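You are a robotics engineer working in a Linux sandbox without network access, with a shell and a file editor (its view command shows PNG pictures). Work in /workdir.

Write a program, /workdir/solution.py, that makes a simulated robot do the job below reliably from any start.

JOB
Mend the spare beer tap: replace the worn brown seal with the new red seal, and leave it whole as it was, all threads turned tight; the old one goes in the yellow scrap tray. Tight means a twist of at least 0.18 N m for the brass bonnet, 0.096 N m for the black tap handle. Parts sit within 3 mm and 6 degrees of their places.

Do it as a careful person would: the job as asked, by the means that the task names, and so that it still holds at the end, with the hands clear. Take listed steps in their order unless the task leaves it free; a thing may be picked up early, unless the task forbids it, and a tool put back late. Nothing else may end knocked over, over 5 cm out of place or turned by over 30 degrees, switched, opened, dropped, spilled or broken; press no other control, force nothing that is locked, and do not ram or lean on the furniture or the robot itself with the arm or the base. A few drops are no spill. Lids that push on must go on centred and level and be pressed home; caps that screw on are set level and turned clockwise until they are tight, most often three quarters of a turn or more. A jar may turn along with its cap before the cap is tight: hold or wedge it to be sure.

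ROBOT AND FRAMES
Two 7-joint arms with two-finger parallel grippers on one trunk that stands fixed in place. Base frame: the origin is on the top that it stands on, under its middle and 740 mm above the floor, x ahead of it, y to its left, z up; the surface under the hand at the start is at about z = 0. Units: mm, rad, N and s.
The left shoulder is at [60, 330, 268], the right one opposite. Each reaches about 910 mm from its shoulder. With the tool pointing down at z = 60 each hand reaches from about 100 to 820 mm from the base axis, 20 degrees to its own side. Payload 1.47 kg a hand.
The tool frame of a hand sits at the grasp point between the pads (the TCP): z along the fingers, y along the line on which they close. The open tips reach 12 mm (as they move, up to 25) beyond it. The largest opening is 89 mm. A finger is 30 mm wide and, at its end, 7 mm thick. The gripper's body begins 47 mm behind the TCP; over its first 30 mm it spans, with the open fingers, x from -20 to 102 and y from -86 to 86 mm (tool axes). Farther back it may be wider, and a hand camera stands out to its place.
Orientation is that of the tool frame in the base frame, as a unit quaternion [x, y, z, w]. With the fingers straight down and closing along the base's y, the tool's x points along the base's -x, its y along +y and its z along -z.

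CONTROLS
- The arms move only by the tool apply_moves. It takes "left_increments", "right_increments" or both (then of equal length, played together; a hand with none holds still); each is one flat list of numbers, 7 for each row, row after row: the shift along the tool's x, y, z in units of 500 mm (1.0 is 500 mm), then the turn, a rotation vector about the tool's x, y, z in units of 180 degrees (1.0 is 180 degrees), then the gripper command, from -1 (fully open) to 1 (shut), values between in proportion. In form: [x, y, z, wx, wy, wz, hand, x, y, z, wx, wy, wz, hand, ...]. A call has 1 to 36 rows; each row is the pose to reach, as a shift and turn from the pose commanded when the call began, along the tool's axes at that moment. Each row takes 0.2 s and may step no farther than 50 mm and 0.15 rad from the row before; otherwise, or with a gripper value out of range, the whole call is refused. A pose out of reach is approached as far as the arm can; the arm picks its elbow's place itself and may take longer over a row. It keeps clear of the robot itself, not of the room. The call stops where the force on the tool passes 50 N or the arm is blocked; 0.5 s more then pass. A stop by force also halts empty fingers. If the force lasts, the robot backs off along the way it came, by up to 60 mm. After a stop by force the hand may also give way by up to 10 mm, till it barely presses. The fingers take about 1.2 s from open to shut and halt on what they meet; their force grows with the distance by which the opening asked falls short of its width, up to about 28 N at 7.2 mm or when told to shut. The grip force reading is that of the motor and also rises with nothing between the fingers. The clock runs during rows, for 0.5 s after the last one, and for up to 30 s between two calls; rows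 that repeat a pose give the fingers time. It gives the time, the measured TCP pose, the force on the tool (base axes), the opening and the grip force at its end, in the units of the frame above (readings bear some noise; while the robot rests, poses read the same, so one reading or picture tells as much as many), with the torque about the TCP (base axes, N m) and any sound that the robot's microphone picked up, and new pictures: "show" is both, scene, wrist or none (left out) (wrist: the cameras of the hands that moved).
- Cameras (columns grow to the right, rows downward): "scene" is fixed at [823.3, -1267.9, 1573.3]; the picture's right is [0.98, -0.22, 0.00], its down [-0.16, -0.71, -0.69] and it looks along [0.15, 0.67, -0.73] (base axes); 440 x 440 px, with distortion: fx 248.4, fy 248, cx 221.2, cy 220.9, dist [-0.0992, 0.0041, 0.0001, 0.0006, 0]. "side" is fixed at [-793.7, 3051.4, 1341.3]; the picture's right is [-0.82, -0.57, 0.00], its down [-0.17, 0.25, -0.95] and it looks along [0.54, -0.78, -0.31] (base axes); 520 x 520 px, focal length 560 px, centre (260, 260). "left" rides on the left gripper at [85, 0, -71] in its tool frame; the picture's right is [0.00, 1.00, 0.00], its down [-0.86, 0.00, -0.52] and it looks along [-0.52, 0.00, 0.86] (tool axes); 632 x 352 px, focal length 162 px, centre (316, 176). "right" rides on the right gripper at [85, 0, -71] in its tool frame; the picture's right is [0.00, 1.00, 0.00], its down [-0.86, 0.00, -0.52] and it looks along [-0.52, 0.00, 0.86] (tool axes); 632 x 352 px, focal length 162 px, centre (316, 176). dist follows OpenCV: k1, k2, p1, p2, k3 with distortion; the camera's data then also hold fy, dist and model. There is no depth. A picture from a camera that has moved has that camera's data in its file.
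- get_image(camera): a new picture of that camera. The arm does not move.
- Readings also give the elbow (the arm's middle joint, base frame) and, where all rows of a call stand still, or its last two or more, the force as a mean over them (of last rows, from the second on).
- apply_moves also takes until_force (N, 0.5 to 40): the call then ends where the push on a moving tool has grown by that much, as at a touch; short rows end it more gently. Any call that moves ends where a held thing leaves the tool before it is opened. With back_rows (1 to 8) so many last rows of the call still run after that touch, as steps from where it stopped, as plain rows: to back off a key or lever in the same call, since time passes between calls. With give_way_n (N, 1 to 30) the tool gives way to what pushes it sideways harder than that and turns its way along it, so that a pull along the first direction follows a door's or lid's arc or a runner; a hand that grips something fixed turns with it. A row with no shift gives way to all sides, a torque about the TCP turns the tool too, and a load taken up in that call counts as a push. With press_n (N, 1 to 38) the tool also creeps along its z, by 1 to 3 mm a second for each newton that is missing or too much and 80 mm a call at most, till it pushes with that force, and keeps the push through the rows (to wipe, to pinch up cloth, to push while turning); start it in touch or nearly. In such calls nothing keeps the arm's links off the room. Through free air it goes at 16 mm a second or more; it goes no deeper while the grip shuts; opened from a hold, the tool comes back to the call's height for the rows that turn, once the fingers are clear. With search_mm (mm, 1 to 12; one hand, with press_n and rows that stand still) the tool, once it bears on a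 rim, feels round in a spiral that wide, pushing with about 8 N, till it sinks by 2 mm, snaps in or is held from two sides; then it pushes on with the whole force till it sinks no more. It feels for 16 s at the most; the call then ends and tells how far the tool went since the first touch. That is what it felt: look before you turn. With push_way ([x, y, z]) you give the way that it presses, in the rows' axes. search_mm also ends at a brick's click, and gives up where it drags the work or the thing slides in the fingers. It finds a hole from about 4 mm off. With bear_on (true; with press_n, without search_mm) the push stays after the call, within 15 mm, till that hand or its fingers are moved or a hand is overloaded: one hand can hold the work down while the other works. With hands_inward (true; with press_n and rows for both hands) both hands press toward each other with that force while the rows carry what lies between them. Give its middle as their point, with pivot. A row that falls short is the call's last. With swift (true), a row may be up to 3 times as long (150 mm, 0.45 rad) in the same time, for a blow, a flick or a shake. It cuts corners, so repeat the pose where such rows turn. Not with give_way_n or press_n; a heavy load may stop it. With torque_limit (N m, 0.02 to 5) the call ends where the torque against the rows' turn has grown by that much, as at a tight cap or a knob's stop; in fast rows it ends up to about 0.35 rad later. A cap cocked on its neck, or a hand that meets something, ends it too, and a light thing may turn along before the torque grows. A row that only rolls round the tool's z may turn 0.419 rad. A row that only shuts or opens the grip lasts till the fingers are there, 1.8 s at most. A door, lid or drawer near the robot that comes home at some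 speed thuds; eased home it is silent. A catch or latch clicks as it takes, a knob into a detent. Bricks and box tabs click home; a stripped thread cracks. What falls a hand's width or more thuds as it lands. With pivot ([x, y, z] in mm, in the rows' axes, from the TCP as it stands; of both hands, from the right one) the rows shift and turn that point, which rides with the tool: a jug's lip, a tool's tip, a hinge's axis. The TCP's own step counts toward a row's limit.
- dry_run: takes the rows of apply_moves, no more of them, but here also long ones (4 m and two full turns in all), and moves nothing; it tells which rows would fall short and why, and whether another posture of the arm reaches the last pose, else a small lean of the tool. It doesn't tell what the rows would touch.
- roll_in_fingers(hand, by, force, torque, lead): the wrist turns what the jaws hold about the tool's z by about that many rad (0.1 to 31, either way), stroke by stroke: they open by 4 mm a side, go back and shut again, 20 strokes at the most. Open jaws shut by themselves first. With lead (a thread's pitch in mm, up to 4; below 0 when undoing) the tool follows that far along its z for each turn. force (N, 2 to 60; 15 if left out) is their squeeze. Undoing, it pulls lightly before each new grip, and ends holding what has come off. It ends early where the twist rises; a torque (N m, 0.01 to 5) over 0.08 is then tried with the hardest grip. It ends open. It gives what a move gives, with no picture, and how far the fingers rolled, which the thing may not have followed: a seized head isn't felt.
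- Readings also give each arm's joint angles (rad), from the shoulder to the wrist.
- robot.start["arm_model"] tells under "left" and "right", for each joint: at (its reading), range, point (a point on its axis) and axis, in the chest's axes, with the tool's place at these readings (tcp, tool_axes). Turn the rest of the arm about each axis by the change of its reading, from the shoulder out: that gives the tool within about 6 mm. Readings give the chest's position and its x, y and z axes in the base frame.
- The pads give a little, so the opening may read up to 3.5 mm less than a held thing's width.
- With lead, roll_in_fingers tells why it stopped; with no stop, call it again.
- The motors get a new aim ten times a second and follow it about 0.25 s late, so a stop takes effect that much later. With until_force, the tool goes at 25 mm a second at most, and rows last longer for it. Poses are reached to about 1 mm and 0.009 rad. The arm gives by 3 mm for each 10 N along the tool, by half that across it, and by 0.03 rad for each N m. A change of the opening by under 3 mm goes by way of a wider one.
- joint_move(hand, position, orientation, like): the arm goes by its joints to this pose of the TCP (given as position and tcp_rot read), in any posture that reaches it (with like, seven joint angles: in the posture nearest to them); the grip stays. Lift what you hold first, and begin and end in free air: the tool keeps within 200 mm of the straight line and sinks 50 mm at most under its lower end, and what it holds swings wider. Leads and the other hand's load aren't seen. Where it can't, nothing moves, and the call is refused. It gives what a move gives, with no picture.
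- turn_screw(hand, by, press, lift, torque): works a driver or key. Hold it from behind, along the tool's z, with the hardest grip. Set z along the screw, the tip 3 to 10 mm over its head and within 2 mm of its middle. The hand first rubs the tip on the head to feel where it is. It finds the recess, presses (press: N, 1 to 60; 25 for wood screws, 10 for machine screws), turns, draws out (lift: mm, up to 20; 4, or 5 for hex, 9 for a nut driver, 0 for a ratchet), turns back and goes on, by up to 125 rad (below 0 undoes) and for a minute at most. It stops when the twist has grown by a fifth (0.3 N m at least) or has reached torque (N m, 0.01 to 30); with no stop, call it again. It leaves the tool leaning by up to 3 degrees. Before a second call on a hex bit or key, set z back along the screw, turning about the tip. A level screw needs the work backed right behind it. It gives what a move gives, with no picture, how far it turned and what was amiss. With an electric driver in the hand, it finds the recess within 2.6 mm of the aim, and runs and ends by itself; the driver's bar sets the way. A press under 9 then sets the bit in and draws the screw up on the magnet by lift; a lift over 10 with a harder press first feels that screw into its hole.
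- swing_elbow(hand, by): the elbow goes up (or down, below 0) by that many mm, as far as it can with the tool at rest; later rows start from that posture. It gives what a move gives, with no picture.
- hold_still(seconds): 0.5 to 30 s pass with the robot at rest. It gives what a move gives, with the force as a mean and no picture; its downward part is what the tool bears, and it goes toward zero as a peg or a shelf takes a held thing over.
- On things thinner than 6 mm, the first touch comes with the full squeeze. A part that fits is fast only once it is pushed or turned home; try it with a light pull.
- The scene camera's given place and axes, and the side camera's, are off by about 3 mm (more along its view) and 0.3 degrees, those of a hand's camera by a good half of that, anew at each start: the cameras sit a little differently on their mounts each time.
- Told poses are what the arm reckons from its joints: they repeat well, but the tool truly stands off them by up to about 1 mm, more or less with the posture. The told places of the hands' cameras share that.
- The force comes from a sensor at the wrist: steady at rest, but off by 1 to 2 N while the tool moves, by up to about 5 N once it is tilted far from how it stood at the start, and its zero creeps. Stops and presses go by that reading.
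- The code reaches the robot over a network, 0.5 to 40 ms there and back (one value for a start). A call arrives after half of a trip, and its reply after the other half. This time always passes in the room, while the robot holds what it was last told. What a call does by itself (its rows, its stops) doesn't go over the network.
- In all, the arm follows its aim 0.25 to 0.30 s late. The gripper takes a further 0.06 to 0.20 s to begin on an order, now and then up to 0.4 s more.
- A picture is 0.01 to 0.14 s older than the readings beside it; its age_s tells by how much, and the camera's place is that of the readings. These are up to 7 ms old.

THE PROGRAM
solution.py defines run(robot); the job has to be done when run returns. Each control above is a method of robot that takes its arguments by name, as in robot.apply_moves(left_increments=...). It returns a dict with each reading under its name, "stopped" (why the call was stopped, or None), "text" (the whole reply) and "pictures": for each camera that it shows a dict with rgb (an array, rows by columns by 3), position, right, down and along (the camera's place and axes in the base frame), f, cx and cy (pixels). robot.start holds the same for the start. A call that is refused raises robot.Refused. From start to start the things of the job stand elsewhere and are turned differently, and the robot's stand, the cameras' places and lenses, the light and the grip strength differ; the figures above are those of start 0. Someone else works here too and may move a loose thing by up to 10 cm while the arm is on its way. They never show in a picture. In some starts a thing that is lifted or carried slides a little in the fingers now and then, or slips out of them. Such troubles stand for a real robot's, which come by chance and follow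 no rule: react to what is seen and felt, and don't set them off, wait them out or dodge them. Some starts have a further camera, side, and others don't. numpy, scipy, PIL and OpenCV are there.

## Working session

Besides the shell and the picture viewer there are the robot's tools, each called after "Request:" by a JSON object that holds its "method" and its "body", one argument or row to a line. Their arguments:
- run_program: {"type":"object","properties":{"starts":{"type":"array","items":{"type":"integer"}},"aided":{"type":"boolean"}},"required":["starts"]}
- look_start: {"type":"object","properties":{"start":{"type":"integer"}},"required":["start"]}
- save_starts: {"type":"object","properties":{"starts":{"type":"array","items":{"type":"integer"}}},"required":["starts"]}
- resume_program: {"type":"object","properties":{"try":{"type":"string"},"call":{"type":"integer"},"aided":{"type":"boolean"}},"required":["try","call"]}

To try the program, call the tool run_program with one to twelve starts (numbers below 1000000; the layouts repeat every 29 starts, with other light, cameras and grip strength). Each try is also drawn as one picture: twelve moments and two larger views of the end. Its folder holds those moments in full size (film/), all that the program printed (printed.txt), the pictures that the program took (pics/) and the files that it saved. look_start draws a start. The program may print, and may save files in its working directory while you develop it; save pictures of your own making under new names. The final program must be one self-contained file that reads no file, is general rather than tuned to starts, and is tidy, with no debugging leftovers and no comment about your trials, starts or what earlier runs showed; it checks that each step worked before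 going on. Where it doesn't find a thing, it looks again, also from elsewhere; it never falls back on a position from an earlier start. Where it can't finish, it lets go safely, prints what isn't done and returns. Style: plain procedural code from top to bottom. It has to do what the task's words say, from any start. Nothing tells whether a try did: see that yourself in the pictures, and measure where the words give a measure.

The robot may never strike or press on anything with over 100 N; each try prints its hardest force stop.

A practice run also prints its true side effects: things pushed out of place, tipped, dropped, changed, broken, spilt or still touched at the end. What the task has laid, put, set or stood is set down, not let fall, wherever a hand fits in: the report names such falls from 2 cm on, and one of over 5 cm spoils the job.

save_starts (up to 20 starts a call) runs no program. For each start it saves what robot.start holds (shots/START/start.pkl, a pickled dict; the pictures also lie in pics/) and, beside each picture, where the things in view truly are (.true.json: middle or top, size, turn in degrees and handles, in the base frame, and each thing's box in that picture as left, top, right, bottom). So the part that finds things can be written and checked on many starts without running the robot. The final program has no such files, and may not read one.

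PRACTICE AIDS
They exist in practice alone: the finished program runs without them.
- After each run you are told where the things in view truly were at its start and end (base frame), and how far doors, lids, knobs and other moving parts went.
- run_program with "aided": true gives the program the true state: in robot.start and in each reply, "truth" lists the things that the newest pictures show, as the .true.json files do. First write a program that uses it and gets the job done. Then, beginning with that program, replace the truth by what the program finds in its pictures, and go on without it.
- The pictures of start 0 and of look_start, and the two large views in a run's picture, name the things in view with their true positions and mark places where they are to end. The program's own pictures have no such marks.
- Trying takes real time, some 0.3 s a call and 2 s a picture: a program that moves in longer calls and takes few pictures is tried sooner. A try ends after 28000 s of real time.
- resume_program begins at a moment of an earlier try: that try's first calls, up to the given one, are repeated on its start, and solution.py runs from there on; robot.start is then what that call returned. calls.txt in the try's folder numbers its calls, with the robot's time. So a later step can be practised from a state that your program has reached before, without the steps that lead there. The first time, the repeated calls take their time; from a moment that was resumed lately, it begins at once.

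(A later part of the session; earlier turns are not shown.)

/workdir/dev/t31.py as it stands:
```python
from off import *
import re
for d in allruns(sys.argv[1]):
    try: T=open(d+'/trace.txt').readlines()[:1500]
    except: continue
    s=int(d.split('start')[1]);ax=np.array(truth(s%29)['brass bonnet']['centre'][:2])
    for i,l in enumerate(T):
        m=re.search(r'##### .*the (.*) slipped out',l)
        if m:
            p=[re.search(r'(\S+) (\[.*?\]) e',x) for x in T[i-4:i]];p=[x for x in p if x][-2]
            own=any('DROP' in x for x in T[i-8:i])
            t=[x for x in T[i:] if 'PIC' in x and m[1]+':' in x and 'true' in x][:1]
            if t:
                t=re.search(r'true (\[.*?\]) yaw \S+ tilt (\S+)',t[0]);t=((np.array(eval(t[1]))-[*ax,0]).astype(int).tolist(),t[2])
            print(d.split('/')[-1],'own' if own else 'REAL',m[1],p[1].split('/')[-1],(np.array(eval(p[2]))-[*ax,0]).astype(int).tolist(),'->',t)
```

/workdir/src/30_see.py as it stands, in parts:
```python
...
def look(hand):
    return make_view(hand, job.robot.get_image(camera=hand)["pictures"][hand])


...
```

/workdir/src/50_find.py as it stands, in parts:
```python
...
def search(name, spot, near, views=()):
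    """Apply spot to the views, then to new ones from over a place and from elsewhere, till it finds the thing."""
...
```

Request:
{"method": "run_program", "body": {
  "starts": [31,32,35,41,42,43,44,45,47,48,49,51],
  "aided": true
}}

```text
start 31: the program ran to its end; ended at 753 s after 417 calls; force stops 0; side effects: none; picture: runs/019_start31/film.png
truly, at the start (base frame, mm): new red seal middle [394.0, 39.0, 4.0], turned 112.0 degrees; brass bonnet middle [280.0, -60.0, 114.0], turned -90.0 degrees; black tap handle middle [280.0, -60.0, 186.0], turned -90.0 degrees; scrap tray top [223.0, 78.0, 4.0], turned -56.0 degrees; beer tap leaflet middle [530.0, -272.0, 133.0], turned -90.0 degrees
truly, at the end (base frame, mm): brass bonnet middle [280.0, -60.0, 114.0], turned -50.0 degrees; black tap handle middle [280.0, -60.0, 186.0], turned -31.0 degrees; worn brown seal middle [227.0, 75.0, 8.0], turned -60.0 degrees; scrap tray top [223.0, 78.0, 4.0], turned -56.0 degrees; clear globe middle [180.0, -660.0, 46.0], turned -90.0 degrees; blue salt shaker middle [180.0, 655.0, 32.0], turned -90.0 degrees; red vendor lid middle [180.0, -835.0, 16.0], turned -90.0 degrees; peanut vendor leaflet middle [409.0, -750.0, 133.0], turned -90.0 degrees; boiled egg middle [338.0, 746.0, 35.0], turned -90.0 degrees; pulp egg flat middle [270.0, 780.0, 9.0], turned -90.0 degrees; silver top ring middle [-10.0, -660.0, 6.0], turned -90.0 degrees; black gasket middle [-10.0, -835.0, 4.0], turned -90.0 degrees
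Trying again: the washer slipped out of the fingers.
The tap is mended.

start 32: the program ran to its end; ended at 674 s after 373 calls; force stops 0; side effects: none; picture: runs/019_start32/film.png
truly, at the start (base frame, mm): new red seal middle [247.0, 132.0, 4.0], turned 33.0 degrees; brass bonnet middle [330.0, 40.0, 114.0], turned -90.0 degrees; black tap handle middle [330.0, 40.0, 186.0], turned -90.0 degrees; scrap tray top [396.0, 200.0, 4.0], turned 104.0 degrees
truly, at the end (base frame, mm): brass bonnet middle [330.0, 40.0, 114.0], turned -39.0 degrees; black tap handle middle [330.0, 40.0, 186.0], turned -30.0 degrees; worn brown seal middle [398.0, 198.0, 8.0], turned -75.0 degrees; scrap tray top [397.0, 200.0, 4.0], turned 104.0 degrees; blue salt shaker middle [230.0, 755.0, 32.0], turned -90.0 degrees; red vendor lid middle [230.0, -735.0, 16.0], turned -90.0 degrees; clear globe middle [230.0, -560.0, 46.0], turned -90.0 degrees; black gasket middle [40.0, -735.0, 4.0], turned -90.0 degrees; boiled egg middle [388.0, 846.0, 35.0], turned -90.0 degrees; peanut vendor leaflet middle [459.0, -650.0, 133.0], turned -90.0 degrees; pulp egg flat middle [320.0, 880.0, 9.0], turned -90.0 degrees
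The tap is mended.

start 35: the program ran to its end; ended at 684 s after 380 calls; force stops 0; side effects: none; picture: runs/019_start35/film.png
truly, at the start (base frame, mm): new red seal middle [358.0, 237.0, 4.0], turned -6.0 degrees; brass bonnet middle [330.0, 90.0, 114.0], turned -90.0 degrees; black tap handle middle [330.0, 90.0, 186.0], turned -90.0 degrees; scrap tray top [207.0, 93.0, 4.0], turned -92.0 degrees; beer tap leaflet middle [531.0, -95.0, 133.0], turned -100.0 degrees; peg board middle [260.0, -85.0, 10.0], turned -90.0 degrees
truly, at the end (base frame, mm): brass bonnet middle [330.0, 90.0, 114.0], turned -45.0 degrees; black tap handle middle [330.0, 90.0, 186.0], turned -34.0 degrees; worn brown seal middle [208.0, 90.0, 8.0], turned 66.0 degrees; scrap tray top [207.0, 93.0, 4.0], turned -92.0 degrees; blue salt shaker middle [230.0, 805.0, 32.0], turned -90.0 degrees; red vendor lid middle [230.0, -685.0, 16.0], turned -90.0 degrees; black gasket middle [40.0, -685.0, 4.0], turned -90.0 degrees; clear globe middle [230.0, -510.0, 46.0], turned -90.0 degrees; egg stand foot middle [350.0, 670.0, 65.0], turned -90.0 degrees
Trying again: the washer does not lie as it was last seen.
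The tap is mended.

start 41: the program ran to its end; ended at 774 s after 439 calls; force stops 0; side effects: none; picture: runs/019_start41/film.png
truly, at the start (base frame, mm): new red seal middle [214.0, -336.0, 4.0], turned -26.0 degrees; brass bonnet middle [330.0, -410.0, 114.0], turned -90.0 degrees; black tap handle middle [330.0, -410.0, 186.0], turned -90.0 degrees; scrap tray top [408.0, -230.0, 4.0], turned -175.0 degrees; egg carrier middle [380.0, -40.0, 9.0], turned -90.0 degrees; long black stem middle [230.0, -30.0, 23.0], turned -90.0 degrees; short brass stem middle [230.0, 35.0, 17.0], turned -90.0 degrees; brass salt holder middle [230.0, -105.0, 18.0], turned -90.0 degrees; egg stand leaflet middle [619.0, 170.0, 133.0], turned -90.0 degrees; egg stand foot middle [350.0, 170.0, 65.0], turned -90.0 degrees; yellow scrap tray middle [408.0, -230.0, 13.0], turned -175.0 degrees; peg board middle [260.0, -585.0, 10.0], turned -90.0 degrees
truly, at the end (base frame, mm): new red seal middle [329.0, -410.0, 112.0], turned -10.0 degrees; brass bonnet middle [330.0, -410.0, 114.0], turned -68.0 degrees; black tap handle middle [330.0, -410.0, 186.0], turned -15.0 degrees; scrap tray top [408.0, -230.0, 4.0], turned -175.0 degrees; peg board middle [260.0, -585.0, 10.0], turned -90.0 degrees; clear globe middle [230.0, -1010.0, 46.0], turned -90.0 degrees
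Trying again: the new seal needs a better grip for the tap.
Trying again: the new seal slipped out of the fingers.
Trying again: the new seal needs a better grip for the tap.
Trying again: the bonnet does not lie as it was last seen.
The tap is mended.

start 42: the program ran to its end; ended at 710 s after 391 calls; force stops 0; side effects: none; picture: runs/019_start42/film.png
truly, at the start (base frame, mm): new red seal middle [194.0, -4.0, 4.0], turned -131.0 degrees; brass bonnet middle [330.0, -60.0, 114.0], turned -90.0 degrees; black tap handle middle [330.0, -60.0, 186.0], turned -90.0 degrees; scrap tray top [328.0, 92.0, 4.0], turned 147.0 degrees; beer tap leaflet middle [561.0, -226.0, 133.0], turned -93.0 degrees; yellow scrap tray middle [328.0, 92.0, 13.0], turned 147.0 degrees; peg board middle [260.0, -235.0, 10.0], turned -90.0 degrees
truly, at the end (base frame, mm): brass bonnet middle [330.0, -60.0, 114.0], turned -44.0 degrees; black tap handle middle [330.0, -60.0, 186.0], turned 53.0 degrees; worn brown seal middle [331.0, 91.0, 8.0], turned 151.0 degrees; scrap tray top [328.0, 92.0, 4.0], turned 147.0 degrees; clear globe middle [230.0, -660.0, 46.0], turned -90.0 degrees; blue salt shaker middle [230.0, 655.0, 32.0], turned -90.0 degrees; red vendor lid middle [230.0, -835.0, 16.0], turned -90.0 degrees; silver top ring middle [40.0, -660.0, 6.0], turned -90.0 degrees; black gasket middle [40.0, -835.0, 4.0], turned -90.0 degrees; pulp egg flat middle [320.0, 780.0, 9.0], turned -90.0 degrees; peanut vendor leaflet middle [459.0, -750.0, 133.0], turned -90.0 degrees; boiled egg middle [388.0, 746.0, 35.0], turned -90.0 degrees
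The tap is mended.

start 43: the program ran to its end; ended at 701 s after 383 calls; force stops 0; side effects: none; picture: runs/019_start43/film.png
truly, at the start (base frame, mm): new red seal middle [207.0, 203.0, 4.0], turned 130.0 degrees; brass bonnet middle [330.0, 90.0, 114.0], turned -90.0 degrees; black tap handle middle [330.0, 90.0, 186.0], turned -90.0 degrees; scrap tray top [162.0, 108.0, 4.0], turned -1.0 degrees; beer tap leaflet middle [522.0, -96.0, 133.0], turned -100.0 degrees; peg board middle [260.0, -85.0, 10.0], turned -90.0 degrees
truly, at the end (base frame, mm): new red seal middle [330.0, 90.0, 112.0], turned 58.0 degrees; brass bonnet middle [330.0, 90.0, 114.0], turned -43.0 degrees; black tap handle middle [330.0, 90.0, 186.0], turned -31.0 degrees; worn brown seal middle [163.0, 111.0, 8.0], turned -3.0 degrees; scrap tray top [162.0, 108.0, 4.0], turned -1.0 degrees; blue salt shaker middle [230.0, 805.0, 32.0], turned -90.0 degrees; red vendor lid middle [230.0, -685.0, 16.0], turned -90.0 degrees; black gasket middle [40.0, -685.0, 4.0], turned -90.0 degrees; clear globe middle [230.0, -510.0, 46.0], turned -90.0 degrees; egg stand foot middle [350.0, 670.0, 65.0], turned -90.0 degrees
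The tap is mended.

start 44: the program ran to its end; ended at 694 s after 385 calls; force stops 0; side effects: none; picture: runs/019_start44/film.png
truly, at the start (base frame, mm): new red seal middle [132.0, 33.0, 4.0], turned 143.0 degrees; brass bonnet middle [280.0, -110.0, 114.0], turned -90.0 degrees; black tap handle middle [280.0, -110.0, 186.0], turned -90.0 degrees; scrap tray top [255.0, -48.0, 4.0], turned -110.0 degrees; peg board middle [210.0, -285.0, 10.0], turned -90.0 degrees; beer tap leaflet middle [534.0, -354.0, 133.0], turned -84.0 degrees
truly, at the end (base frame, mm): brass bonnet middle [280.0, -110.0, 114.0], turned -57.0 degrees; black tap handle middle [280.0, -110.0, 186.0], turned -36.0 degrees; worn brown seal middle [257.0, -47.0, 8.0], turned 35.0 degrees; scrap tray top [255.0, -48.0, 4.0], turned -110.0 degrees; clear globe middle [180.0, -710.0, 46.0], turned -90.0 degrees; blue salt shaker middle [180.0, 605.0, 32.0], turned -90.0 degrees; peanut vendor leaflet middle [409.0, -800.0, 133.0], turned -90.0 degrees; boiled egg middle [338.0, 696.0, 35.0], turned -90.0 degrees; pulp egg flat middle [270.0, 730.0, 9.0], turned -90.0 degrees; red vendor lid middle [180.0, -885.0, 16.0], turned -90.0 degrees; silver top ring middle [-10.0, -710.0, 6.0], turned -90.0 degrees
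The tap is mended.

start 45: the program ran to its end; ended at 686 s after 383 calls; force stops 0; side effects: none; picture: runs/019_start45/film.png
truly, at the start (base frame, mm): new red seal middle [360.0, -31.0, 4.0], turned -2.0 degrees; brass bonnet middle [330.0, 90.0, 114.0], turned -90.0 degrees; black tap handle middle [330.0, 90.0, 186.0], turned -90.0 degrees; scrap tray top [364.0, 255.0, 4.0], turned 10.0 degrees; beer tap leaflet middle [546.0, -116.0, 133.0], turned -92.0 degrees; yellow scrap tray middle [364.0, 255.0, 13.0], turned 10.0 degrees
truly, at the end (base frame, mm): brass bonnet middle [330.0, 90.0, 114.0], turned -60.0 degrees; black tap handle middle [330.0, 90.0, 186.0], turned -30.0 degrees; worn brown seal middle [366.0, 256.0, 8.0], turned -167.0 degrees; scrap tray top [364.0, 255.0, 4.0], turned 10.0 degrees; blue salt shaker middle [230.0, 805.0, 32.0], turned -90.0 degrees; red vendor lid middle [230.0, -685.0, 16.0], turned -90.0 degrees; black gasket middle [40.0, -685.0, 4.0], turned -90.0 degrees; clear globe middle [230.0, -510.0, 46.0], turned -90.0 degrees; egg stand foot middle [350.0, 670.0, 65.0], turned -90.0 degrees
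The tap is mended.

start 47: the program ran to its end; ended at 704 s after 390 calls; force stops 0; side effects: none; picture: runs/019_start47/film.png
truly, at the start (base frame, mm): new red seal middle [269.0, 27.0, 4.0], turned 20.0 degrees; brass bonnet middle [330.0, -110.0, 114.0], turned -90.0 degrees; black tap handle middle [330.0, -110.0, 186.0], turned -90.0 degrees; scrap tray top [199.0, -88.0, 4.0], turned 82.0 degrees
truly, at the end (base frame, mm): brass bonnet middle [330.0, -110.0, 114.0], turned -47.0 degrees; black tap handle middle [330.0, -110.0, 186.0], turned -31.0 degrees; worn brown seal middle [200.0, -91.0, 8.0], turned 92.0 degrees; scrap tray top [199.0, -89.0, 4.0], turned 82.0 degrees; clear globe middle [230.0, -710.0, 46.0], turned -90.0 degrees; blue salt shaker middle [230.0, 605.0, 32.0], turned -90.0 degrees; silver top ring middle [40.0, -710.0, 6.0], turned -90.0 degrees; red vendor lid middle [230.0, -885.0, 16.0], turned -90.0 degrees; pulp egg flat middle [320.0, 730.0, 9.0], turned -90.0 degrees; peanut vendor leaflet middle [459.0, -800.0, 133.0], turned -90.0 degrees; boiled egg middle [388.0, 696.0, 35.0], turned -90.0 degrees; black gasket middle [40.0, -885.0, 4.0], turned -90.0 degrees
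The tap is mended.

start 48: the program ran to its end; ended at 689 s after 372 calls; force stops 0; side effects: none; picture: runs/019_start48/film.png
truly, at the start (base frame, mm): new red seal middle [343.0, 162.0, 4.0], turned -13.0 degrees; brass bonnet middle [280.0, -10.0, 114.0], turned -90.0 degrees; black tap handle middle [280.0, -10.0, 186.0], turned -90.0 degrees; scrap tray top [159.0, 86.0, 4.0], turned -43.0 degrees; beer tap leaflet middle [535.0, -191.0, 133.0], turned -98.0 degrees
truly, at the end (base frame, mm): brass bonnet middle [280.0, -10.0, 114.0], turned -38.0 degrees; black tap handle middle [280.0, -10.0, 186.0], turned -28.0 degrees; worn brown seal middle [163.0, 85.0, 8.0], turned -44.0 degrees; scrap tray top [159.0, 87.0, 4.0], turned -43.0 degrees; clear globe middle [180.0, -610.0, 46.0], turned -90.0 degrees; red vendor lid middle [180.0, -785.0, 16.0], turned -90.0 degrees; peanut vendor leaflet middle [409.0, -700.0, 133.0], turned -90.0 degrees; pulp egg flat middle [270.0, 830.0, 9.0], turned -90.0 degrees; black gasket middle [-10.0, -785.0, 4.0], turned -90.0 degrees; silver top ring middle [-10.0, -610.0, 6.0], turned -90.0 degrees
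The tap is mended.

start 49: the program ran to its end; ended at 1081 s after 639 calls; force stops 0; side effects: none; picture: runs/019_start49/film.png
truly, at the start (base frame, mm): new red seal middle [370.0, 113.0, 4.0], turned 114.0 degrees; brass bonnet middle [330.0, -10.0, 114.0], turned -90.0 degrees; black tap handle middle [330.0, -10.0, 186.0], turned -90.0 degrees; scrap tray top [480.0, 129.0, 4.0], turned -86.0 degrees; beer tap leaflet middle [555.0, -247.0, 133.0], turned -95.0 degrees; peg board middle [260.0, -185.0, 10.0], turned -90.0 degrees
truly, at the end (base frame, mm): brass bonnet middle [350.0, 188.0, 14.0], turned -59.0 degrees; black tap handle middle [350.0, -150.0, 48.0], turned 163.0 degrees; worn brown seal middle [480.0, 127.0, 8.0], turned -90.0 degrees; scrap tray top [480.0, 129.0, 4.0], turned -86.0 degrees; blue salt shaker middle [230.0, 705.0, 32.0], turned -90.0 degrees; clear globe middle [230.0, -610.0, 46.0], turned -90.0 degrees; red vendor lid middle [230.0, -785.0, 16.0], turned -90.0 degrees; black gasket middle [40.0, -785.0, 4.0], turned -90.0 degrees; silver top ring middle [40.0, -610.0, 6.0], turned -90.0 degrees; peanut vendor leaflet middle [459.0, -700.0, 133.0], turned -90.0 degrees; boiled egg middle [388.0, 796.0, 35.0], turned -90.0 degrees; pulp egg flat middle [320.0, 830.0, 9.0], turned -90.0 degrees
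Trying again: the new seal does not lie as it was last seen.
Trying again: the new seal needs a better grip for the tap.
Trying again: the bonnet slipped out of the fingers.
Trying again: the bonnet does not lie as it was last seen.
Trying again: the bonnet does not lie as it was last seen.
Trying again: the bonnet needs a better grip for the tap.
Trying again: the bonnet does not stand upright yet.
Trying again: the bonnet slipped out of the fingers.
Trying again: the bonnet needs a better grip for the tap.
Trying again: the bonnet does not stand upright yet.
Trying again: the bonnet needs a better grip for the tap.
Trying again: the bonnet slipped out of the fingers.
Trying again: the bonnet does not go down the stem.
Trying again: the bonnet slipped out of the fingers.
Trying again: the bonnet needs a better grip for the tap.
Trying again: the bonnet does not stand upright yet.
Trying again: the bonnet slipped out of the fingers.
Trying again: the bonnet needs a better grip for the tap.
Stopped, because there were too many setbacks. Not done: screw the bonnet tight; screw the handle tight; check that the worn seal is in the scrap tray.
Trying again: the bonnet slipped out of the fingers.

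start 51: the program ran to its end; ended at 692 s after 380 calls; force stops 0; side effects: none; picture: runs/019_start51/film.png
truly, at the start (base frame, mm): new red seal middle [135.0, -4.0, 4.0], turned -6.0 degrees; brass bonnet middle [280.0, -60.0, 114.0], turned -90.0 degrees; black tap handle middle [280.0, -60.0, 186.0], turned -90.0 degrees; scrap tray top [314.0, 107.0, 4.0], turned 175.0 degrees; beer tap leaflet middle [521.0, -248.0, 133.0], turned -97.0 degrees; peg board middle [210.0, -235.0, 10.0], turned -90.0 degrees
truly, at the end (base frame, mm): brass bonnet middle [280.0, -60.0, 114.0], turned -54.0 degrees; black tap handle middle [280.0, -60.0, 186.0], turned -30.0 degrees; worn brown seal middle [316.0, 101.0, 8.0], turned 180.0 degrees; scrap tray top [314.0, 107.0, 4.0], turned 175.0 degrees; clear globe middle [180.0, -660.0, 46.0], turned -90.0 degrees; red vendor lid middle [180.0, -835.0, 16.0], turned -90.0 degrees; peanut vendor leaflet middle [409.0, -750.0, 133.0], turned -90.0 degrees; pulp egg flat middle [270.0, 780.0, 9.0], turned -90.0 degrees; silver top ring middle [-10.0, -660.0, 6.0], turned -90.0 degrees; black gasket middle [-10.0, -835.0, 4.0], turned -90.0 degrees
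The tap is mended.
```

```bash
cd /workdir; grep -n "handle:" runs/019_start42/trace.txt | tail -42 | cut -c1-170; ls runs/019_start42; cat runs/019_start42/*.txt | grep -iE "moving|went" | head
```

```text
345:332 598.0 l handle:put_on/screw_on [329.2, -59.8, 220.3] e 0.2 -17.9 F [-2.0, -0.6, -4.4] Mz -0.01 op 26.4 28.1  
346:333 599.1 l handle:put_on/screw_on/comes_away [329.2, -59.7, 220.3] e 0.2 -17.9 F [-0.5, -3.1, -9.6] Mz -0.01 op 26.4 27.9  
347:334 599.9 l handle:put_on/screw_on/comes_away [329.3, -59.7, 220.3] e 0.2 -17.9 F [-1.6, -1.8, -6.1] Mz -0.01 op 26.4 27.9  
348:335 601.5 l handle:grip_anew/release/set_jaws [329.2, -59.8, 220.2] e 0.2 -17.8 F [0.5, 0.3, 0.0] Mz 0.01 op 39.2 0.1  
349:336 602.2 l handle:put_on/screw_on/grip_anew [330.2, -59.6, 219.1] e 0.2 -17.8 F [0.4, 0.1, 0.1] Mz 0.01 op 39.2 0.0  
350:337 605.4 l handle:put_on/screw_on/grip_anew [329.4, -59.8, 219.0] e 0.2 -92.5 F [0.1, 0.1, -0.2] Mz 0.0 op 39.2 0.0  
351:338 606.8 l handle:grip_anew/shut_on/set_jaws [329.5, -59.8, 220.1] e 0.2 -92.5 F [1.4, 0.2, 0.0] Mz -0.01 op 26.8 27.3  
352:339 618.7 l handle:put_on/screw_on [329.4, -59.9, 219.0] e 0.1 -17.9 F [0.0, 1.1, 2.9] Mz 0.03 op 26.8 28.1  
353:340 619.9 l handle:grip_anew/release/set_jaws [329.4, -60.0, 218.1] e 0.1 -17.9 F [0.3, 0.0, -0.2] Mz 0.02 op 40.5 0.2  
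354:341 623.0 l handle:put_on/screw_on/grip_anew [329.5, -60.1, 218.0] e 0.0 -92.2 F [0.2, 0.1, 0.4] Mz 0.01 op 40.5 0.0  
355:342 624.4 l handle:grip_anew/shut_on/set_jaws [329.6, -60.1, 218.0] e -0.1 -92.2 F [0.7, 0.3, 0.1] Mz 0.01 op 26.8 27.8  
356:343 633.2 l handle:put_on/screw_on [329.7, -60.0, 216.7] e -0.1 -17.5 F [0.6, 0.3, 0.0] Mz 0.03 op 26.8 28.0  
357:344 634.3 l handle:grip_anew/release/set_jaws [329.7, -60.0, 216.7] e -0.1 -17.5 F [0.2, 0.1, 0.0] Mz 0.02 op 40.5 0.0  
358:345 637.6 l handle:put_on/screw_on/grip_anew [329.6, -59.9, 217.2] e 0.0 -92.1 F [0.3, 0.0, -0.1] Mz 0.01 op 40.5 0.1  
359:346 639.0 l handle:grip_anew/shut_on/set_jaws [329.6, -59.9, 217.2] e 0.0 -92.1 F [0.3, 0.3, 0.0] Mz 0.02 op 26.8 27.6  
360:347 646.5 l handle:put_on/screw_on [329.6, -59.9, 216.2] e -0.1 -17.0 F [0.2, 0.2, 0.3] Mz -0.01 op 26.8 27.9  
361:348 647.7 l handle:grip_anew/release/set_jaws [329.5, -59.8, 216.3] e -0.1 -17.1 F [0.5, 0.2, -0.1] Mz 0.0 op 40.5 0.1  
362:349 648.5 l handle:put_on/screw_on/grip_anew [329.5, -59.8, 216.3] e -0.1 -17.1 F [0.3, 0.1, -0.1] Mz 0.01 op 40.5 0.2  
363:350 651.7 l handle:put_on/screw_on/grip_anew [329.4, -60.2, 215.9] e 0.0 -92.4 F [0.5, 0.1, -0.1] Mz 0.01 op 40.5 0.0  
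364:351 653.1 l handle:grip_anew/shut_on/set_jaws [329.5, -60.3, 215.9] e 0.0 -92.3 F [0.8, 0.2, 0.0] Mz 0.01 op 26.8 27.6  
365:352 659.2 l handle:put_on/screw_on [329.9, -59.6, 215.3] e -0.1 65.9 F [0.3, 0.5, -0.1] Mz -0.09 op 26.8 27.4 TORQUE 
366:353 660.4 l handle:grip_anew/release/set_jaws [329.9, -59.6, 215.2] e -0.2 66.4 F [0.3, 0.2, -0.2] Mz 0.03 op 40.5 0.0  
367:354 661.2 l handle:put_on/screw_on/grip_anew [330.0, -59.6, 216.1] e -0.2 66.4 F [0.3, 0.2, -0.1] Mz 0.03 op 40.5 0.0  
368:355 663.5 l handle:put_on/screw_on/grip_anew [329.9, -59.7, 216.0] e -0.1 -91.9 F [0.4, 0.1, 0.0] Mz 0.01 op 40.5 0.0  
369:356 664.9 l handle:grip_anew/shut_on/set_jaws [329.8, -59.7, 216.0] e -0.1 -92.1 F [-0.1, 0.2, 0.2] Mz 0.04 op 26.8 28.0  
370:357 665.6 l handle:put_on/screw_on/tighten [329.8, -59.7, 216.0] e -0.1 -94.2 F [-0.1, 0.0, -0.3] Mz 0.13 op 26.8 27.5  
371:358 666.4 l handle:put_on/screw_on/tighten [329.8, -59.7, 216.0] e -0.1 -96.5 F [0.1, 0.1, -0.4] Mz 0.16 op 26.8 28.0  
372:359 667.2 l handle:put_on/screw_on/tighten [329.8, -59.7, 216.0] e -0.1 -97.3 F [0.1, 0.0, -0.2] Mz 0.15 op 26.8 27.9  
373:360 668.0 l handle:put_on/screw_on/tighten [329.8, -59.7, 216.0] e -0.1 -99.5 F [0.2, 0.1, 0.0] Mz 0.18 op 26.8 28.6  
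374:361 668.8 l handle:put_on/screw_on/tighten [329.8, -59.7, 216.0] e -0.1 -100.3 F [-0.1, 0.2, -0.1] Mz 0.18 op 26.8 28.1  
375:362 669.5 l handle:put_on/screw_on/tighten [329.8, -59.7, 216.0] e -0.1 -101.4 F [0.3, 0.3, 0.1] Mz 0.18 op 26.8 27.9  
376:363 670.3 l handle:put_on/screw_on/tighten [329.8, -59.7, 216.0] e -0.1 -102.1 F [0.1, 0.1, -0.1] Mz 0.19 op 26.8 27.6  
377:364 671.1 l handle:put_on/screw_on/tighten [329.8, -59.7, 216.0] e -0.1 -102.8 F [0.4, 0.1, 0.1] Mz 0.18 op 26.8 27.9  
378:365 671.8 l handle:put_on/screw_on/tighten [329.8, -59.7, 215.9] e -0.1 -103.8 F [0.2, 0.1, -0.2] Mz 0.18 op 26.8 27.9  
379:366 672.6 l handle:put_on/screw_on/tighten [329.8, -59.7, 215.9] e -0.1 -104.5 F [0.3, 0.0, -0.3] Mz 0.17 op 26.8 28.0  
380:367 673.4 l handle:put_on/screw_on/tighten [329.8, -59.7, 215.9] e -0.1 -105.6 F [0.6, 0.1, 0.0] Mz 0.18 op 26.8 28.3  
381:368 674.1 l handle:put_on/screw_on/tighten [329.8, -59.7, 215.9] e -0.1 -106.3 F [0.2, 0.2, -0.2] Mz 0.18 op 26.8 28.1  
382:369 674.9 l handle:put_on/screw_on/tighten [329.8, -59.7, 215.9] e -0.1 -107.0 F [0.3, 0.1, -0.2] Mz 0.18 op 26.8 28.3  
383:370 675.6 l handle:put_on/screw_on/tighten [329.9, -59.7, 215.9] e -0.1 -107.4 F [0.1, -0.1, -0.1] Mz 0.47 op 26.8 28.4  
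384:371 676.4 l handle:put_on/screw_on/tighten [329.9, -59.7, 215.9] e -0.1 -107.5 F [0.0, -0.1, -0.2] Mz 0.45 op 26.8 27.7  
385:372 677.6 l handle:put_on/release/set_jaws [329.9, -59.7, 215.9] e -0.1 -108.6 F [0.3, 0.3, -0.4] Mz 0.01 op 40.5 0.0  
386:373 678.9 l handle:put_on [329.5, -59.2, 261.1] e -0.2 -108.4 F [0.4, 0.2, -0.4] Mz 0.01 op 40.5 0.1  
calls.txt
film
film.png
pics
printed.txt
solution.py
trace.txt
views.pkl
```

```bash
cd /workdir; python3 dev/t31.py '019_*'; grep -B4 "slipped" runs/019_start49/trace.txt | cut -c1-230
```

```text
019_start31 REAL washer approach [219, 120, 97] -> ([220, 119, 4], '0')
019_start41 REAL new seal joint_move [144, 157, 374] -> ([-87, 102, 4], '180')
019_start49 REAL bonnet draw_out [-80, 120, 89] -> ([-60, 186, 14], '180')
019_start49 REAL bonnet draw_out [-19, 146, 87] -> ([-3, 136, 14], '180')
019_start49 REAL bonnet joint_move [0, 0, 290] -> ([-20, 75, 14], '0')
019_start49 REAL bonnet joint_move [-40, 140, 290] -> ([4, 172, 14], '180')
019_start49 REAL bonnet draw_out [-7, 172, 74] -> ([-20, 159, 17], '90')
019_start49 REAL bonnet withdraw [6, 186, 114] -> []
284 493.3 l bonnet:pick_up [249.1, 111.0, 30.3] e 0.0 164.8 F [0.5, 0.0, 0.1] Mz 0.01 op 46.0 0.1  
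285 495.2 l bonnet:pick_up/shut_on/set_jaws [249.1, 111.1, 30.4] e 0.0 164.8 F [0.1, 0.3, 0.6] Mz 0.0 op 33.6 28.0  
286 498.7 l bonnet:pick_up/draw_out [250.0, 110.8, 89.7] e 0.1 164.8 F [0.4, 0.3, -0.1] Mz 0.0 op 25.2 1.9  
287 500.2 l bonnet:pick_up/draw_out [249.9, 110.8, 90.4] e 0.1 164.8 F [0.3, 0.0, 0.0] Mz 0.0 op 0.0 22.2  
##### Trying again: the bonnet slipped out of the fingers.
--
359 622.3 l bonnet:pick_up [290.2, 131.0, 30.2] e -20.1 -165.1 F [0.5, -1.7, 0.4] Mz -0.09 op 46.0 0.1  
360 623.4 l bonnet:pick_up/shut_on/set_jaws [290.3, 131.0, 30.2] e -20.0 -165.0 F [0.5, -1.9, 0.4] Mz -0.1 op 32.3 28.3  
361 627.0 l bonnet:pick_up/draw_out [310.8, 136.1, 87.2] e -20.0 -165.0 F [0.3, -1.8, -0.1] Mz -0.1 op 16.0 1.2  
362 628.5 l bonnet:pick_up/draw_out [310.5, 136.3, 87.0] e -20.1 -165.0 F [0.5, -1.9, 0.1] Mz -0.11 op 0.0 18.1  
##### Trying again: the bonnet slipped out of the fingers.
--
447 778.5 l bonnet:travel/swing_to/withdraw [285.3, 126.7, 120.1] e 0.2 -165.2 F [0.1, -0.3, -1.1] Mz -0.01 op 32.3 28.2  
448 780.3 l bonnet:travel/swing_to/withdraw [284.8, 127.2, 290.1] e 0.2 -165.2 F [0.3, -0.3, -1.2] Mz 0.0 op 32.3 28.6  
449 782.5 l bonnet:travel/swing_to/joint_move [329.6, -10.4, 290.2] e 0.1 128.4 F [0.3, -0.4, -0.4] Mz 0.0 op 0.0 22.6 stopped (left hand): the held thing left the tool; the commanded pose is now the measured one ['heard: thud']
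450 784.0 l bonnet:travel/swing_to/joint_move [329.6, -10.2, 290.2] e 0.1 128.6 F [0.3, -0.1, -0.5] Mz 0.0 op 0.0 22.6  
##### Trying again: the bonnet slipped out of the fingers.
--
##### Trying again: the bonnet does not go down the stem.
555 928.9 l bonnet:travel/swing_to/withdraw [328.0, -7.5, 290.0] e -0.0 -88.9 F [-0.1, -0.1, -0.9] Mz 0.0 op 32.3 27.8  
556 931.3 l bonnet:travel/swing_to/joint_move [289.5, 130.6, 290.1] e 0.0 -165.1 F [0.1, -0.2, 0.0] Mz 0.0 op 15.1 1.5  ['heard: thud']
557 932.8 l bonnet:travel/swing_to/joint_move [289.5, 130.5, 290.0] e 0.0 -164.9 F [0.0, -0.2, -0.1] Mz 0.0 op 0.0 22.5  
##### Trying again: the bonnet slipped out of the fingers.
--
607 1021.7 l bonnet:pick_up [293.1, 133.3, 30.3] e -43.0 -135.0 F [2.4, -4.0, -1.3] Mz -0.46 op 46.0 0.0  
608 1023.1 l bonnet:pick_up/shut_on/set_jaws [293.4, 133.3, 30.2] e -43.0 -135.0 F [2.4, -3.8, -1.3] Mz -0.45 op 32.3 28.2  
609 1026.8 l bonnet:pick_up/draw_out [323.0, 162.1, 74.3] e -43.0 -135.1 F [2.5, -4.1, -1.5] Mz -0.48 op 2.1 1.8  
610 1028.4 l bonnet:pick_up/draw_out [322.6, 161.9, 74.1] e -43.0 -135.0 F [2.5, -4.0, -1.4] Mz -0.48 op 0.0 18.8  
##### Trying again: the bonnet slipped out of the fingers.
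--
##### Trying again: the bonnet needs a better grip for the tap.
##### Stopped, because there were too many setbacks. Not done: screw the bonnet tight; screw the handle tight; check that the worn seal is in the scrap tray.
635 1073.4 l bonnet:travel/swing_to/withdraw [336.3, 176.5, 114.9] e -20.2 -134.9 F [1.0, -1.9, -0.9] Mz -0.11 op 32.3 0.1  
636 1074.9 l bonnet:travel/swing_to/withdraw [336.1, 176.5, 114.6] e -20.1 -135.0 F [1.0, -1.8, -0.7] Mz -0.1 op 0.0 22.6  
##### Trying again: the bonnet slipped out of the fingers.
```

```bash
cd /workdir; cat > dev/t32.py <<'E'
import glob,re,sys,numpy as np
nom={'handle':30,'bonnet':16.3,'washer':22.6,'worn seal':22.6,'new seal':22.6}
for d in sorted(glob.glob('runs/'+sys.argv[1]),key=lambda d:(int(d.split('start')[1]),d)):
    try: T=open(d+'/trace.txt').readlines()[:1000]
    except: continue
    out=[]
    for l in T:
        m=re.search(r'PIC \w (.*?):\S*set_down/look.*in tool \[(.*)\]',l)
        if m:
            v=np.array(m[2].split(),float)-[0,0,nom[m[1]]]
            out.append(m[1][:2]+(f'({v[0]:.0f},{v[2]:.0f})' if np.abs(v).max()>2.5 else ''))
        m=re.search(r'##### .*the (.*) slipped',l)
        if m: out.append(m[1][:2].upper()+'!')
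        if 'DROP' in l: out.append('own')
        m=re.search(r'\w (\w+):\S*feel_slide/lower_load \[.*?, .*?, (.*?)\]',l)
        if m:
            z=float(m[2])-146.3-{'bonnet':30,'handle':78}[m[1]];x='f'+m[1][:1]+(f'({z:.0f})' if z>1.5 else '')
            if out[-1][:2]!=x[:2]: out.append(x)
    if any('(' in o or '!' in o for o in out): print(d[5:],*out)
E
python3 dev/t32.py '01[4-9]_*'
```

```text
018_start0 ha bo bo(0,4) bo(2,3) bo(-0,4) bo wa wo fb fh
018_start1 ha bo bo(-0,5) bo bo(-0,5) bo wa wo fb fh
018_start2 ha bo bo(1,4) bo(2,4) bo(1,4) bo(1,4) bo(1,4) bo(2,4) bo(1,5) bo(2,4) bo(1,4) bo(2,4) bo(2,5) bo(1,5) bo(2,4) bo(1,4) bo(1,4) bo(1,5) bo(2,5) bo(2,4) bo(1,5) bo(1,4) bo(1,4) bo(1,4) bo(1,4) bo(1,4) bo(1,4) bo(2,4) bo(1,5) bo(1,4) bo(1,4) bo(1,5) bo(1,5) bo(1,5)
018_start3 ha bo bo(1,5) bo bo bo bo bo bo bo(-5,-1) bo(-6,-2) bo(-6,-2) bo(-5,-1) BO! bo(-0,5) bo(-3,-0) bo bo(-7,1) bo(-6,2) BO! bo(-3,-1) BO!
017_start4 ha bo wa wo own BO! fh
018_start5 ha bo bo wa wo WA! fb fh
018_start6 ha bo bo(0,6) bo(-2,3) bo(-2,3) bo bo bo bo bo(-3,3) bo bo(-2,3) bo(-1,3) bo(-2,3) bo(-2,3) bo bo(-2,3) bo bo bo(-2,3) bo bo bo bo bo(-3,2) bo bo(-3,2) bo(-3,3) bo bo bo bo(-1,3) bo(-1,3) bo(-2,3) bo(-2,3) bo(-2,3) bo bo bo(-2,3) bo(-2,3) bo(-2,3) bo(-2,3) bo(-2,3) bo bo bo bo(-2,3) bo(-2,3) bo(-1,3) bo(-2,3) bo(-2,3) bo(-2,3) bo(-2,3) bo(-3,3) bo(-2,3) bo(-3,3) bo(-2,3) bo(-3,3) bo(-2,3) bo bo(-2,3) bo(-2,3) bo(-3,3) bo(-2,3) bo bo(-2,3) bo(-2,3) bo(-2,3) bo(-2,3) bo(-2,3) bo(-3,3) bo(-2,3) bo(-2,3) bo(-2,3) bo(-2,3) bo(-2,3) bo bo(-2,3) bo
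016_start8 ha bo wa wo ne BO! bo bo bo bo(-1,5) bo bo BO! BO! bo
017_start8 ha bo wa wo ne own HA! fh
018_start9 ha bo bo(0,5) bo(1,3) BO! bo(-0,5) bo(0,3) wa wo fb fh
016_start10 ha bo(-0,6) wa WA! wa(13,1) wo ne(11,1) ne ne ne ne ne ne ne ne ne ne ne ne
017_start10 own HA! ha own BO! BO! bo wa wo ne(10,1)
017_start11 ha bo own WA! wa wo bo bo(-3,1) own HA! fh
018_start12 ha bo bo(0,4) bo bo bo bo bo bo bo bo bo bo bo bo(-3,0) bo bo bo bo bo bo bo bo bo(-3,0) bo bo bo bo bo bo bo bo bo(-3,0) bo bo bo bo bo(-3,1) bo
014_start14 ha(-0,50) bo(0,51) wa(0,50) wo(-0,50) ne(0,50) BO!
014_start15 ha(0,51) bo(1,50) wa(0,50) wo(1,50)
014_start16 ha(2,50) bo(0,51) wa(0,50) wo(2,49)
014_start17 ha(-0,51) bo(0,51) wa(-0,49) wo(1,50)
016_start17 ha BO! bo wa wo NE! ne(-12,1) ha(0,11) ha(0,11) ha(0,11) ha(0,11) ha(0,11) ha(-0,11) ha(0,11) ha(0,14) ha(-0,14) ha(-0,14) ha(-1,14) ha(0,17) ha(0,18) ha(-1,20) ha(-2,21) ha(-1,21) ha(-2,20) ha(-2,20) ha(-2,21) ha(-3,20) ha(-2,20) ha(-3,21) ha(-3,22) ha(-4,23) ha(-4,22) ha(-5,23) ha(-5,23) ha(-5,25) ha(-6,24) ha(-7,24) ha(-8,24) ha(-8,23) ha(-9,23) ha(-10,23) ha(-12,23) ha(-11,24)
018_start17 ha bo bo(-0,5) BO! bo(2,8) wa wo ne(10,2) ne(9,2) fb fh
014_start18 ha(1,50) bo(1,50) wa(1,50) wo(1,50)
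014_start19 ha(0,51) bo(1,50) wa(1,50) wo(1,49)
014_start20 ha(2,50) bo(0,51) wa(1,50) wo(1,51)
014_start21 ha(0,51) BO!
016_start21 ha BO! BO! bo wa wo bo bo(2,4) bo BO! bo(1,7) bo bo(1,6)
017_start21 ha own HA! own HA! ha bo wa wo BO! BO! fh(16)
014_start22 ha(0,51) bo(-1,50) wa(0,50) wo(0,49)
014_start23 ha(-0,51) bo(-0,50) wa(0,49) wo(2,54)
017_start24 own HA! own HA! ha(3,-0) bo wa wo
014_start25 ha(1,51) bo(-0,50) wa(-0,49) wo(0,49)
016_start25 ha BO!
017_start25 ha BO! own BO!
014_start26 ha(1,51) bo(1,50) wa(-1,50) wo(1,49)
017_start27 ha BO! own BO!
017_start28 ha own BO! own BO! bo(-1,6) bo(1,-7)
019_start31 ha bo WA! wa wo fb(5) fh
019_start41 ha bo wa wo NE! ne(11,1) fb(2) fh
019_start44 ha bo wa wo fb(3) fh
019_start48 ha bo wa wo fb fh(2)
019_start49 ha bo wa wo ne(10,2) BO! bo(2,6) BO! bo(-3,6) bo(2,3) BO! fb BO! bo(1,6) BO! BO!
```

```bash
cd /workdir; grep "handle:" runs/019_start42/trace.txt | grep -A16 "pick_up/look" | tail -17 | cut -c1-170; for s in 31 32 35 41 42 43 44 45 47 48 51; do for p in bonnet handle; do echo -n "$s $p: "; grep "$p:pick_up/look" runs/019_start$s/trace.txt | tail -1 | grep -o "yaw [-0-9.]*" | tr '\n' ' '; grep -c "$p:put_on/screw_on " runs/019_start$s/trace.txt | tr '\n' ' '; grep "$p:put_on/screw_on/tighten" runs/019_start$s/trace.txt | grep -o "Mz [-0-9.]*" | cut -c4- | tr '\n' ' '; echo; done; done
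```

```text
312 PIC l handle:pick_up/look true [350.0, -201.0, 48.0] yaw -177.0 tilt 0 in tool [-0.2 -0.5 79.4]
313 559.7 l handle:pick_up [349.4, -201.5, 127.4] e 0.0 120.0 F [0.2, 0.2, 0.0] Mz 0.01 op 39.2 0.0  
314 565.4 l handle:pick_up [349.4, -201.8, 77.4] e 0.0 120.0 F [0.3, 0.1, 0.0] Mz 0.01 op 39.2 0.0  
315 566.8 l handle:pick_up/shut_on/set_jaws [349.6, -201.7, 78.3] e 0.0 120.0 F [0.4, 0.1, 0.6] Mz 0.02 op 26.4 28.1  
316 570.4 l handle:pick_up/draw_out [349.3, -201.7, 138.3] e 0.0 120.0 F [0.3, 0.1, -0.8] Mz 0.0 op 26.4 27.7  
317 571.3 l handle:travel/swing_to/withdraw [348.2, -201.3, 168.2] e -0.1 120.0 F [0.5, -0.1, -0.6] Mz 0.02 op 26.4 27.2  
318 572.9 l handle:travel/swing_to/withdraw [348.3, -201.8, 289.7] e -0.1 120.0 F [0.1, 0.0, -0.9] Mz 0.01 op 26.4 27.8  
319 574.4 l handle:travel/swing_to/joint_move [329.2, -59.8, 290.4] e -0.1 124.6 F [0.3, 0.0, -0.8] Mz 0.01 op 26.4 27.9  
320 576.8 l handle:put_on/go_over_tap [329.0, -60.6, 290.1] e -0.1 -93.0 F [0.3, 0.0, -0.7] Mz 0.01 op 26.4 28.4  
321 577.8 l handle:put_on/go_over_tap [329.4, -59.7, 271.5] e -0.1 -93.0 F [0.5, 0.0, -0.6] Mz 0.0 op 26.4 27.8  
322 580.3 l handle:put_on [329.4, -60.1, 232.8] e 0.1 -93.0 F [0.2, 0.1, -0.6] Mz 0.01 op 26.4 27.8  
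323 581.1 l handle:put_on/lower_onto_stem/feel_slide [336.4, -60.4, 231.8] e -0.1 -93.0 F [0.4, 0.1, -0.8] Mz 0.01 op 26.4 28.0  
324 583.4 l handle:lower_onto_stem/feel_slide/lower_load [336.3, -60.8, 225.2] e 0.1 -93.0 F [0.2, 0.3, 0.3] Mz 0.02 op 26.4 28.0 TOUCH 
325 584.1 l handle:put_on/lower_onto_stem/feel_slide [336.1, -60.6, 227.3] e -0.1 -93.0 F [0.4, 0.3, -0.3] Mz 0.0 op 26.4 27.9  
326 584.9 l handle:put_on/lower_onto_stem [329.4, -60.4, 229.0] e -0.1 -93.0 F [0.3, 0.3, -0.9] Mz 0.01 op 26.4 28.7  
327 586.9 l handle:put_on/lower_onto_stem/lower_load [329.8, -59.9, 223.5] e 0.0 -93.0 F [0.7, 2.5, -0.7] Mz 0.0 op 26.4 27.7 TOUCH 
328 587.6 l handle:put_on/lower_onto_stem/lower_load [329.7, -60.2, 225.7] e -0.1 -93.0 F [0.2, 0.2, -0.8] Mz -0.01 op 26.4 27.3  
31 bonnet: yaw -138.0 6 0.21 0.16 0.24 0.26 0.27 0.33 0.27 0.33 
31 handle: yaw -172.0 6 0.14 0.13 0.15 0.16 0.17 0.17 0.18 0.19 0.17 0.18 0.17 0.19 0.17 0.19 0.49 0.5 
32 bonnet: yaw -140.0 6 0.15 0.27 0.29 0.18 0.29 
32 handle: yaw 175.0 6 0.1 0.11 0.12 0.14 0.15 0.15 0.16 0.17 0.16 0.18 0.17 0.17 0.18 0.18 0.17 0.18 0.18 0.35 0.31 
35 bonnet: yaw -132.0 6 0.07 0.23 0.24 0.27 0.2 0.28 0.31 0.38 0.14 0.44 
35 handle: yaw -149.0 6 0.14 0.12 0.17 0.17 0.17 0.18 0.16 0.18 0.16 0.18 0.16 0.2 0.33 0.3 
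41 bonnet: yaw -151.0 6 0.19 0.13 0.31 0.3 0.31 0.27 0.28 0.25 0.24 0.26 0.25 0.23 0.2 0.19 0.12 0.11 0.05 0.04 0.38 0.25 0.24 0.4 
41 handle: yaw 159.0 6 0.11 0.13 0.12 0.15 0.13 0.16 0.17 0.16 0.16 0.16 0.16 0.14 0.16 0.43 0.39 
42 bonnet: yaw -148.0 6 0.22 0.28 0.23 0.31 0.3 0.3 0.29 0.25 0.22 0.24 0.19 0.18 0.13 0.09 0.06 0.11 0.34 0.15 0.33 0.43 
42 handle: yaw -177.0 7 0.13 0.16 0.15 0.18 0.18 0.18 0.19 0.18 0.18 0.17 0.18 0.18 0.18 0.47 0.45 
43 bonnet: yaw 42.0 6 0.18 0.15 0.09 0.08 0.26 0.24 0.3 0.26 0.33 0.35 0.34 0.41 0.33 0.34 0.36 0.42 
43 handle: yaw -170.0 6 0.12 0.12 0.1 0.14 0.13 0.15 0.15 0.17 0.17 0.16 0.18 0.19 0.18 0.19 0.18 0.24 0.19 0.43 
44 bonnet: yaw -153.0 6 0.13 0.09 0.21 0.27 0.21 0.19 0.16 0.11 0.05 0.03 0.3 0.3 0.33 0.37 0.35 0.39 0.42 0.18 0.47 0.31 0.5 
44 handle: yaw -160.0 6 0.11 0.12 0.14 0.13 0.11 0.13 0.14 0.27 0.33 
45 bonnet: yaw 153.0 6 0.18 0.18 0.18 0.25 0.17 0.22 0.25 0.27 0.15 0.29 
45 handle: yaw -146.0 6 0.11 0.12 0.13 0.13 0.13 0.15 0.15 0.15 0.15 0.15 0.15 0.15 0.42 0.42 
47 bonnet: yaw 165.0 6 0.18 0.2 0.21 0.22 0.22 0.27 0.18 0.26 0.22 0.26 0.23 0.24 0.21 0.18 0.18 0.19 0.17 0.15 0.08 0.07 0.29 0.3 0.26 0.4 0.18 0.4 
47 handle: yaw -144.0 6 0.13 0.16 0.14 0.15 0.2 0.18 0.19 0.19 0.19 0.19 0.19 0.19 0.33 0.26 
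48 bonnet: yaw 178.0 6 0.11 0.04 0.06 -0.01 0.27 0.24 
48 handle: yaw 165.0 6 0.12 0.13 0.16 0.17 0.16 0.16 0.35 0.32 
51 bonnet: yaw -149.0 6 0.15 0.22 0.27 0.26 0.21 0.17 0.12 0.12 0.09 0.01 0.26 0.39 0.39 0.4 0.41 0.4 0.49 0.28 0.5 
51 handle: yaw -171.0 6 0.12 0.13 0.14 0.14 0.15 0.14 0.15 0.16 0.16 0.14 0.16 0.15 0.15 0.15 0.17 0.44 0.44 
```

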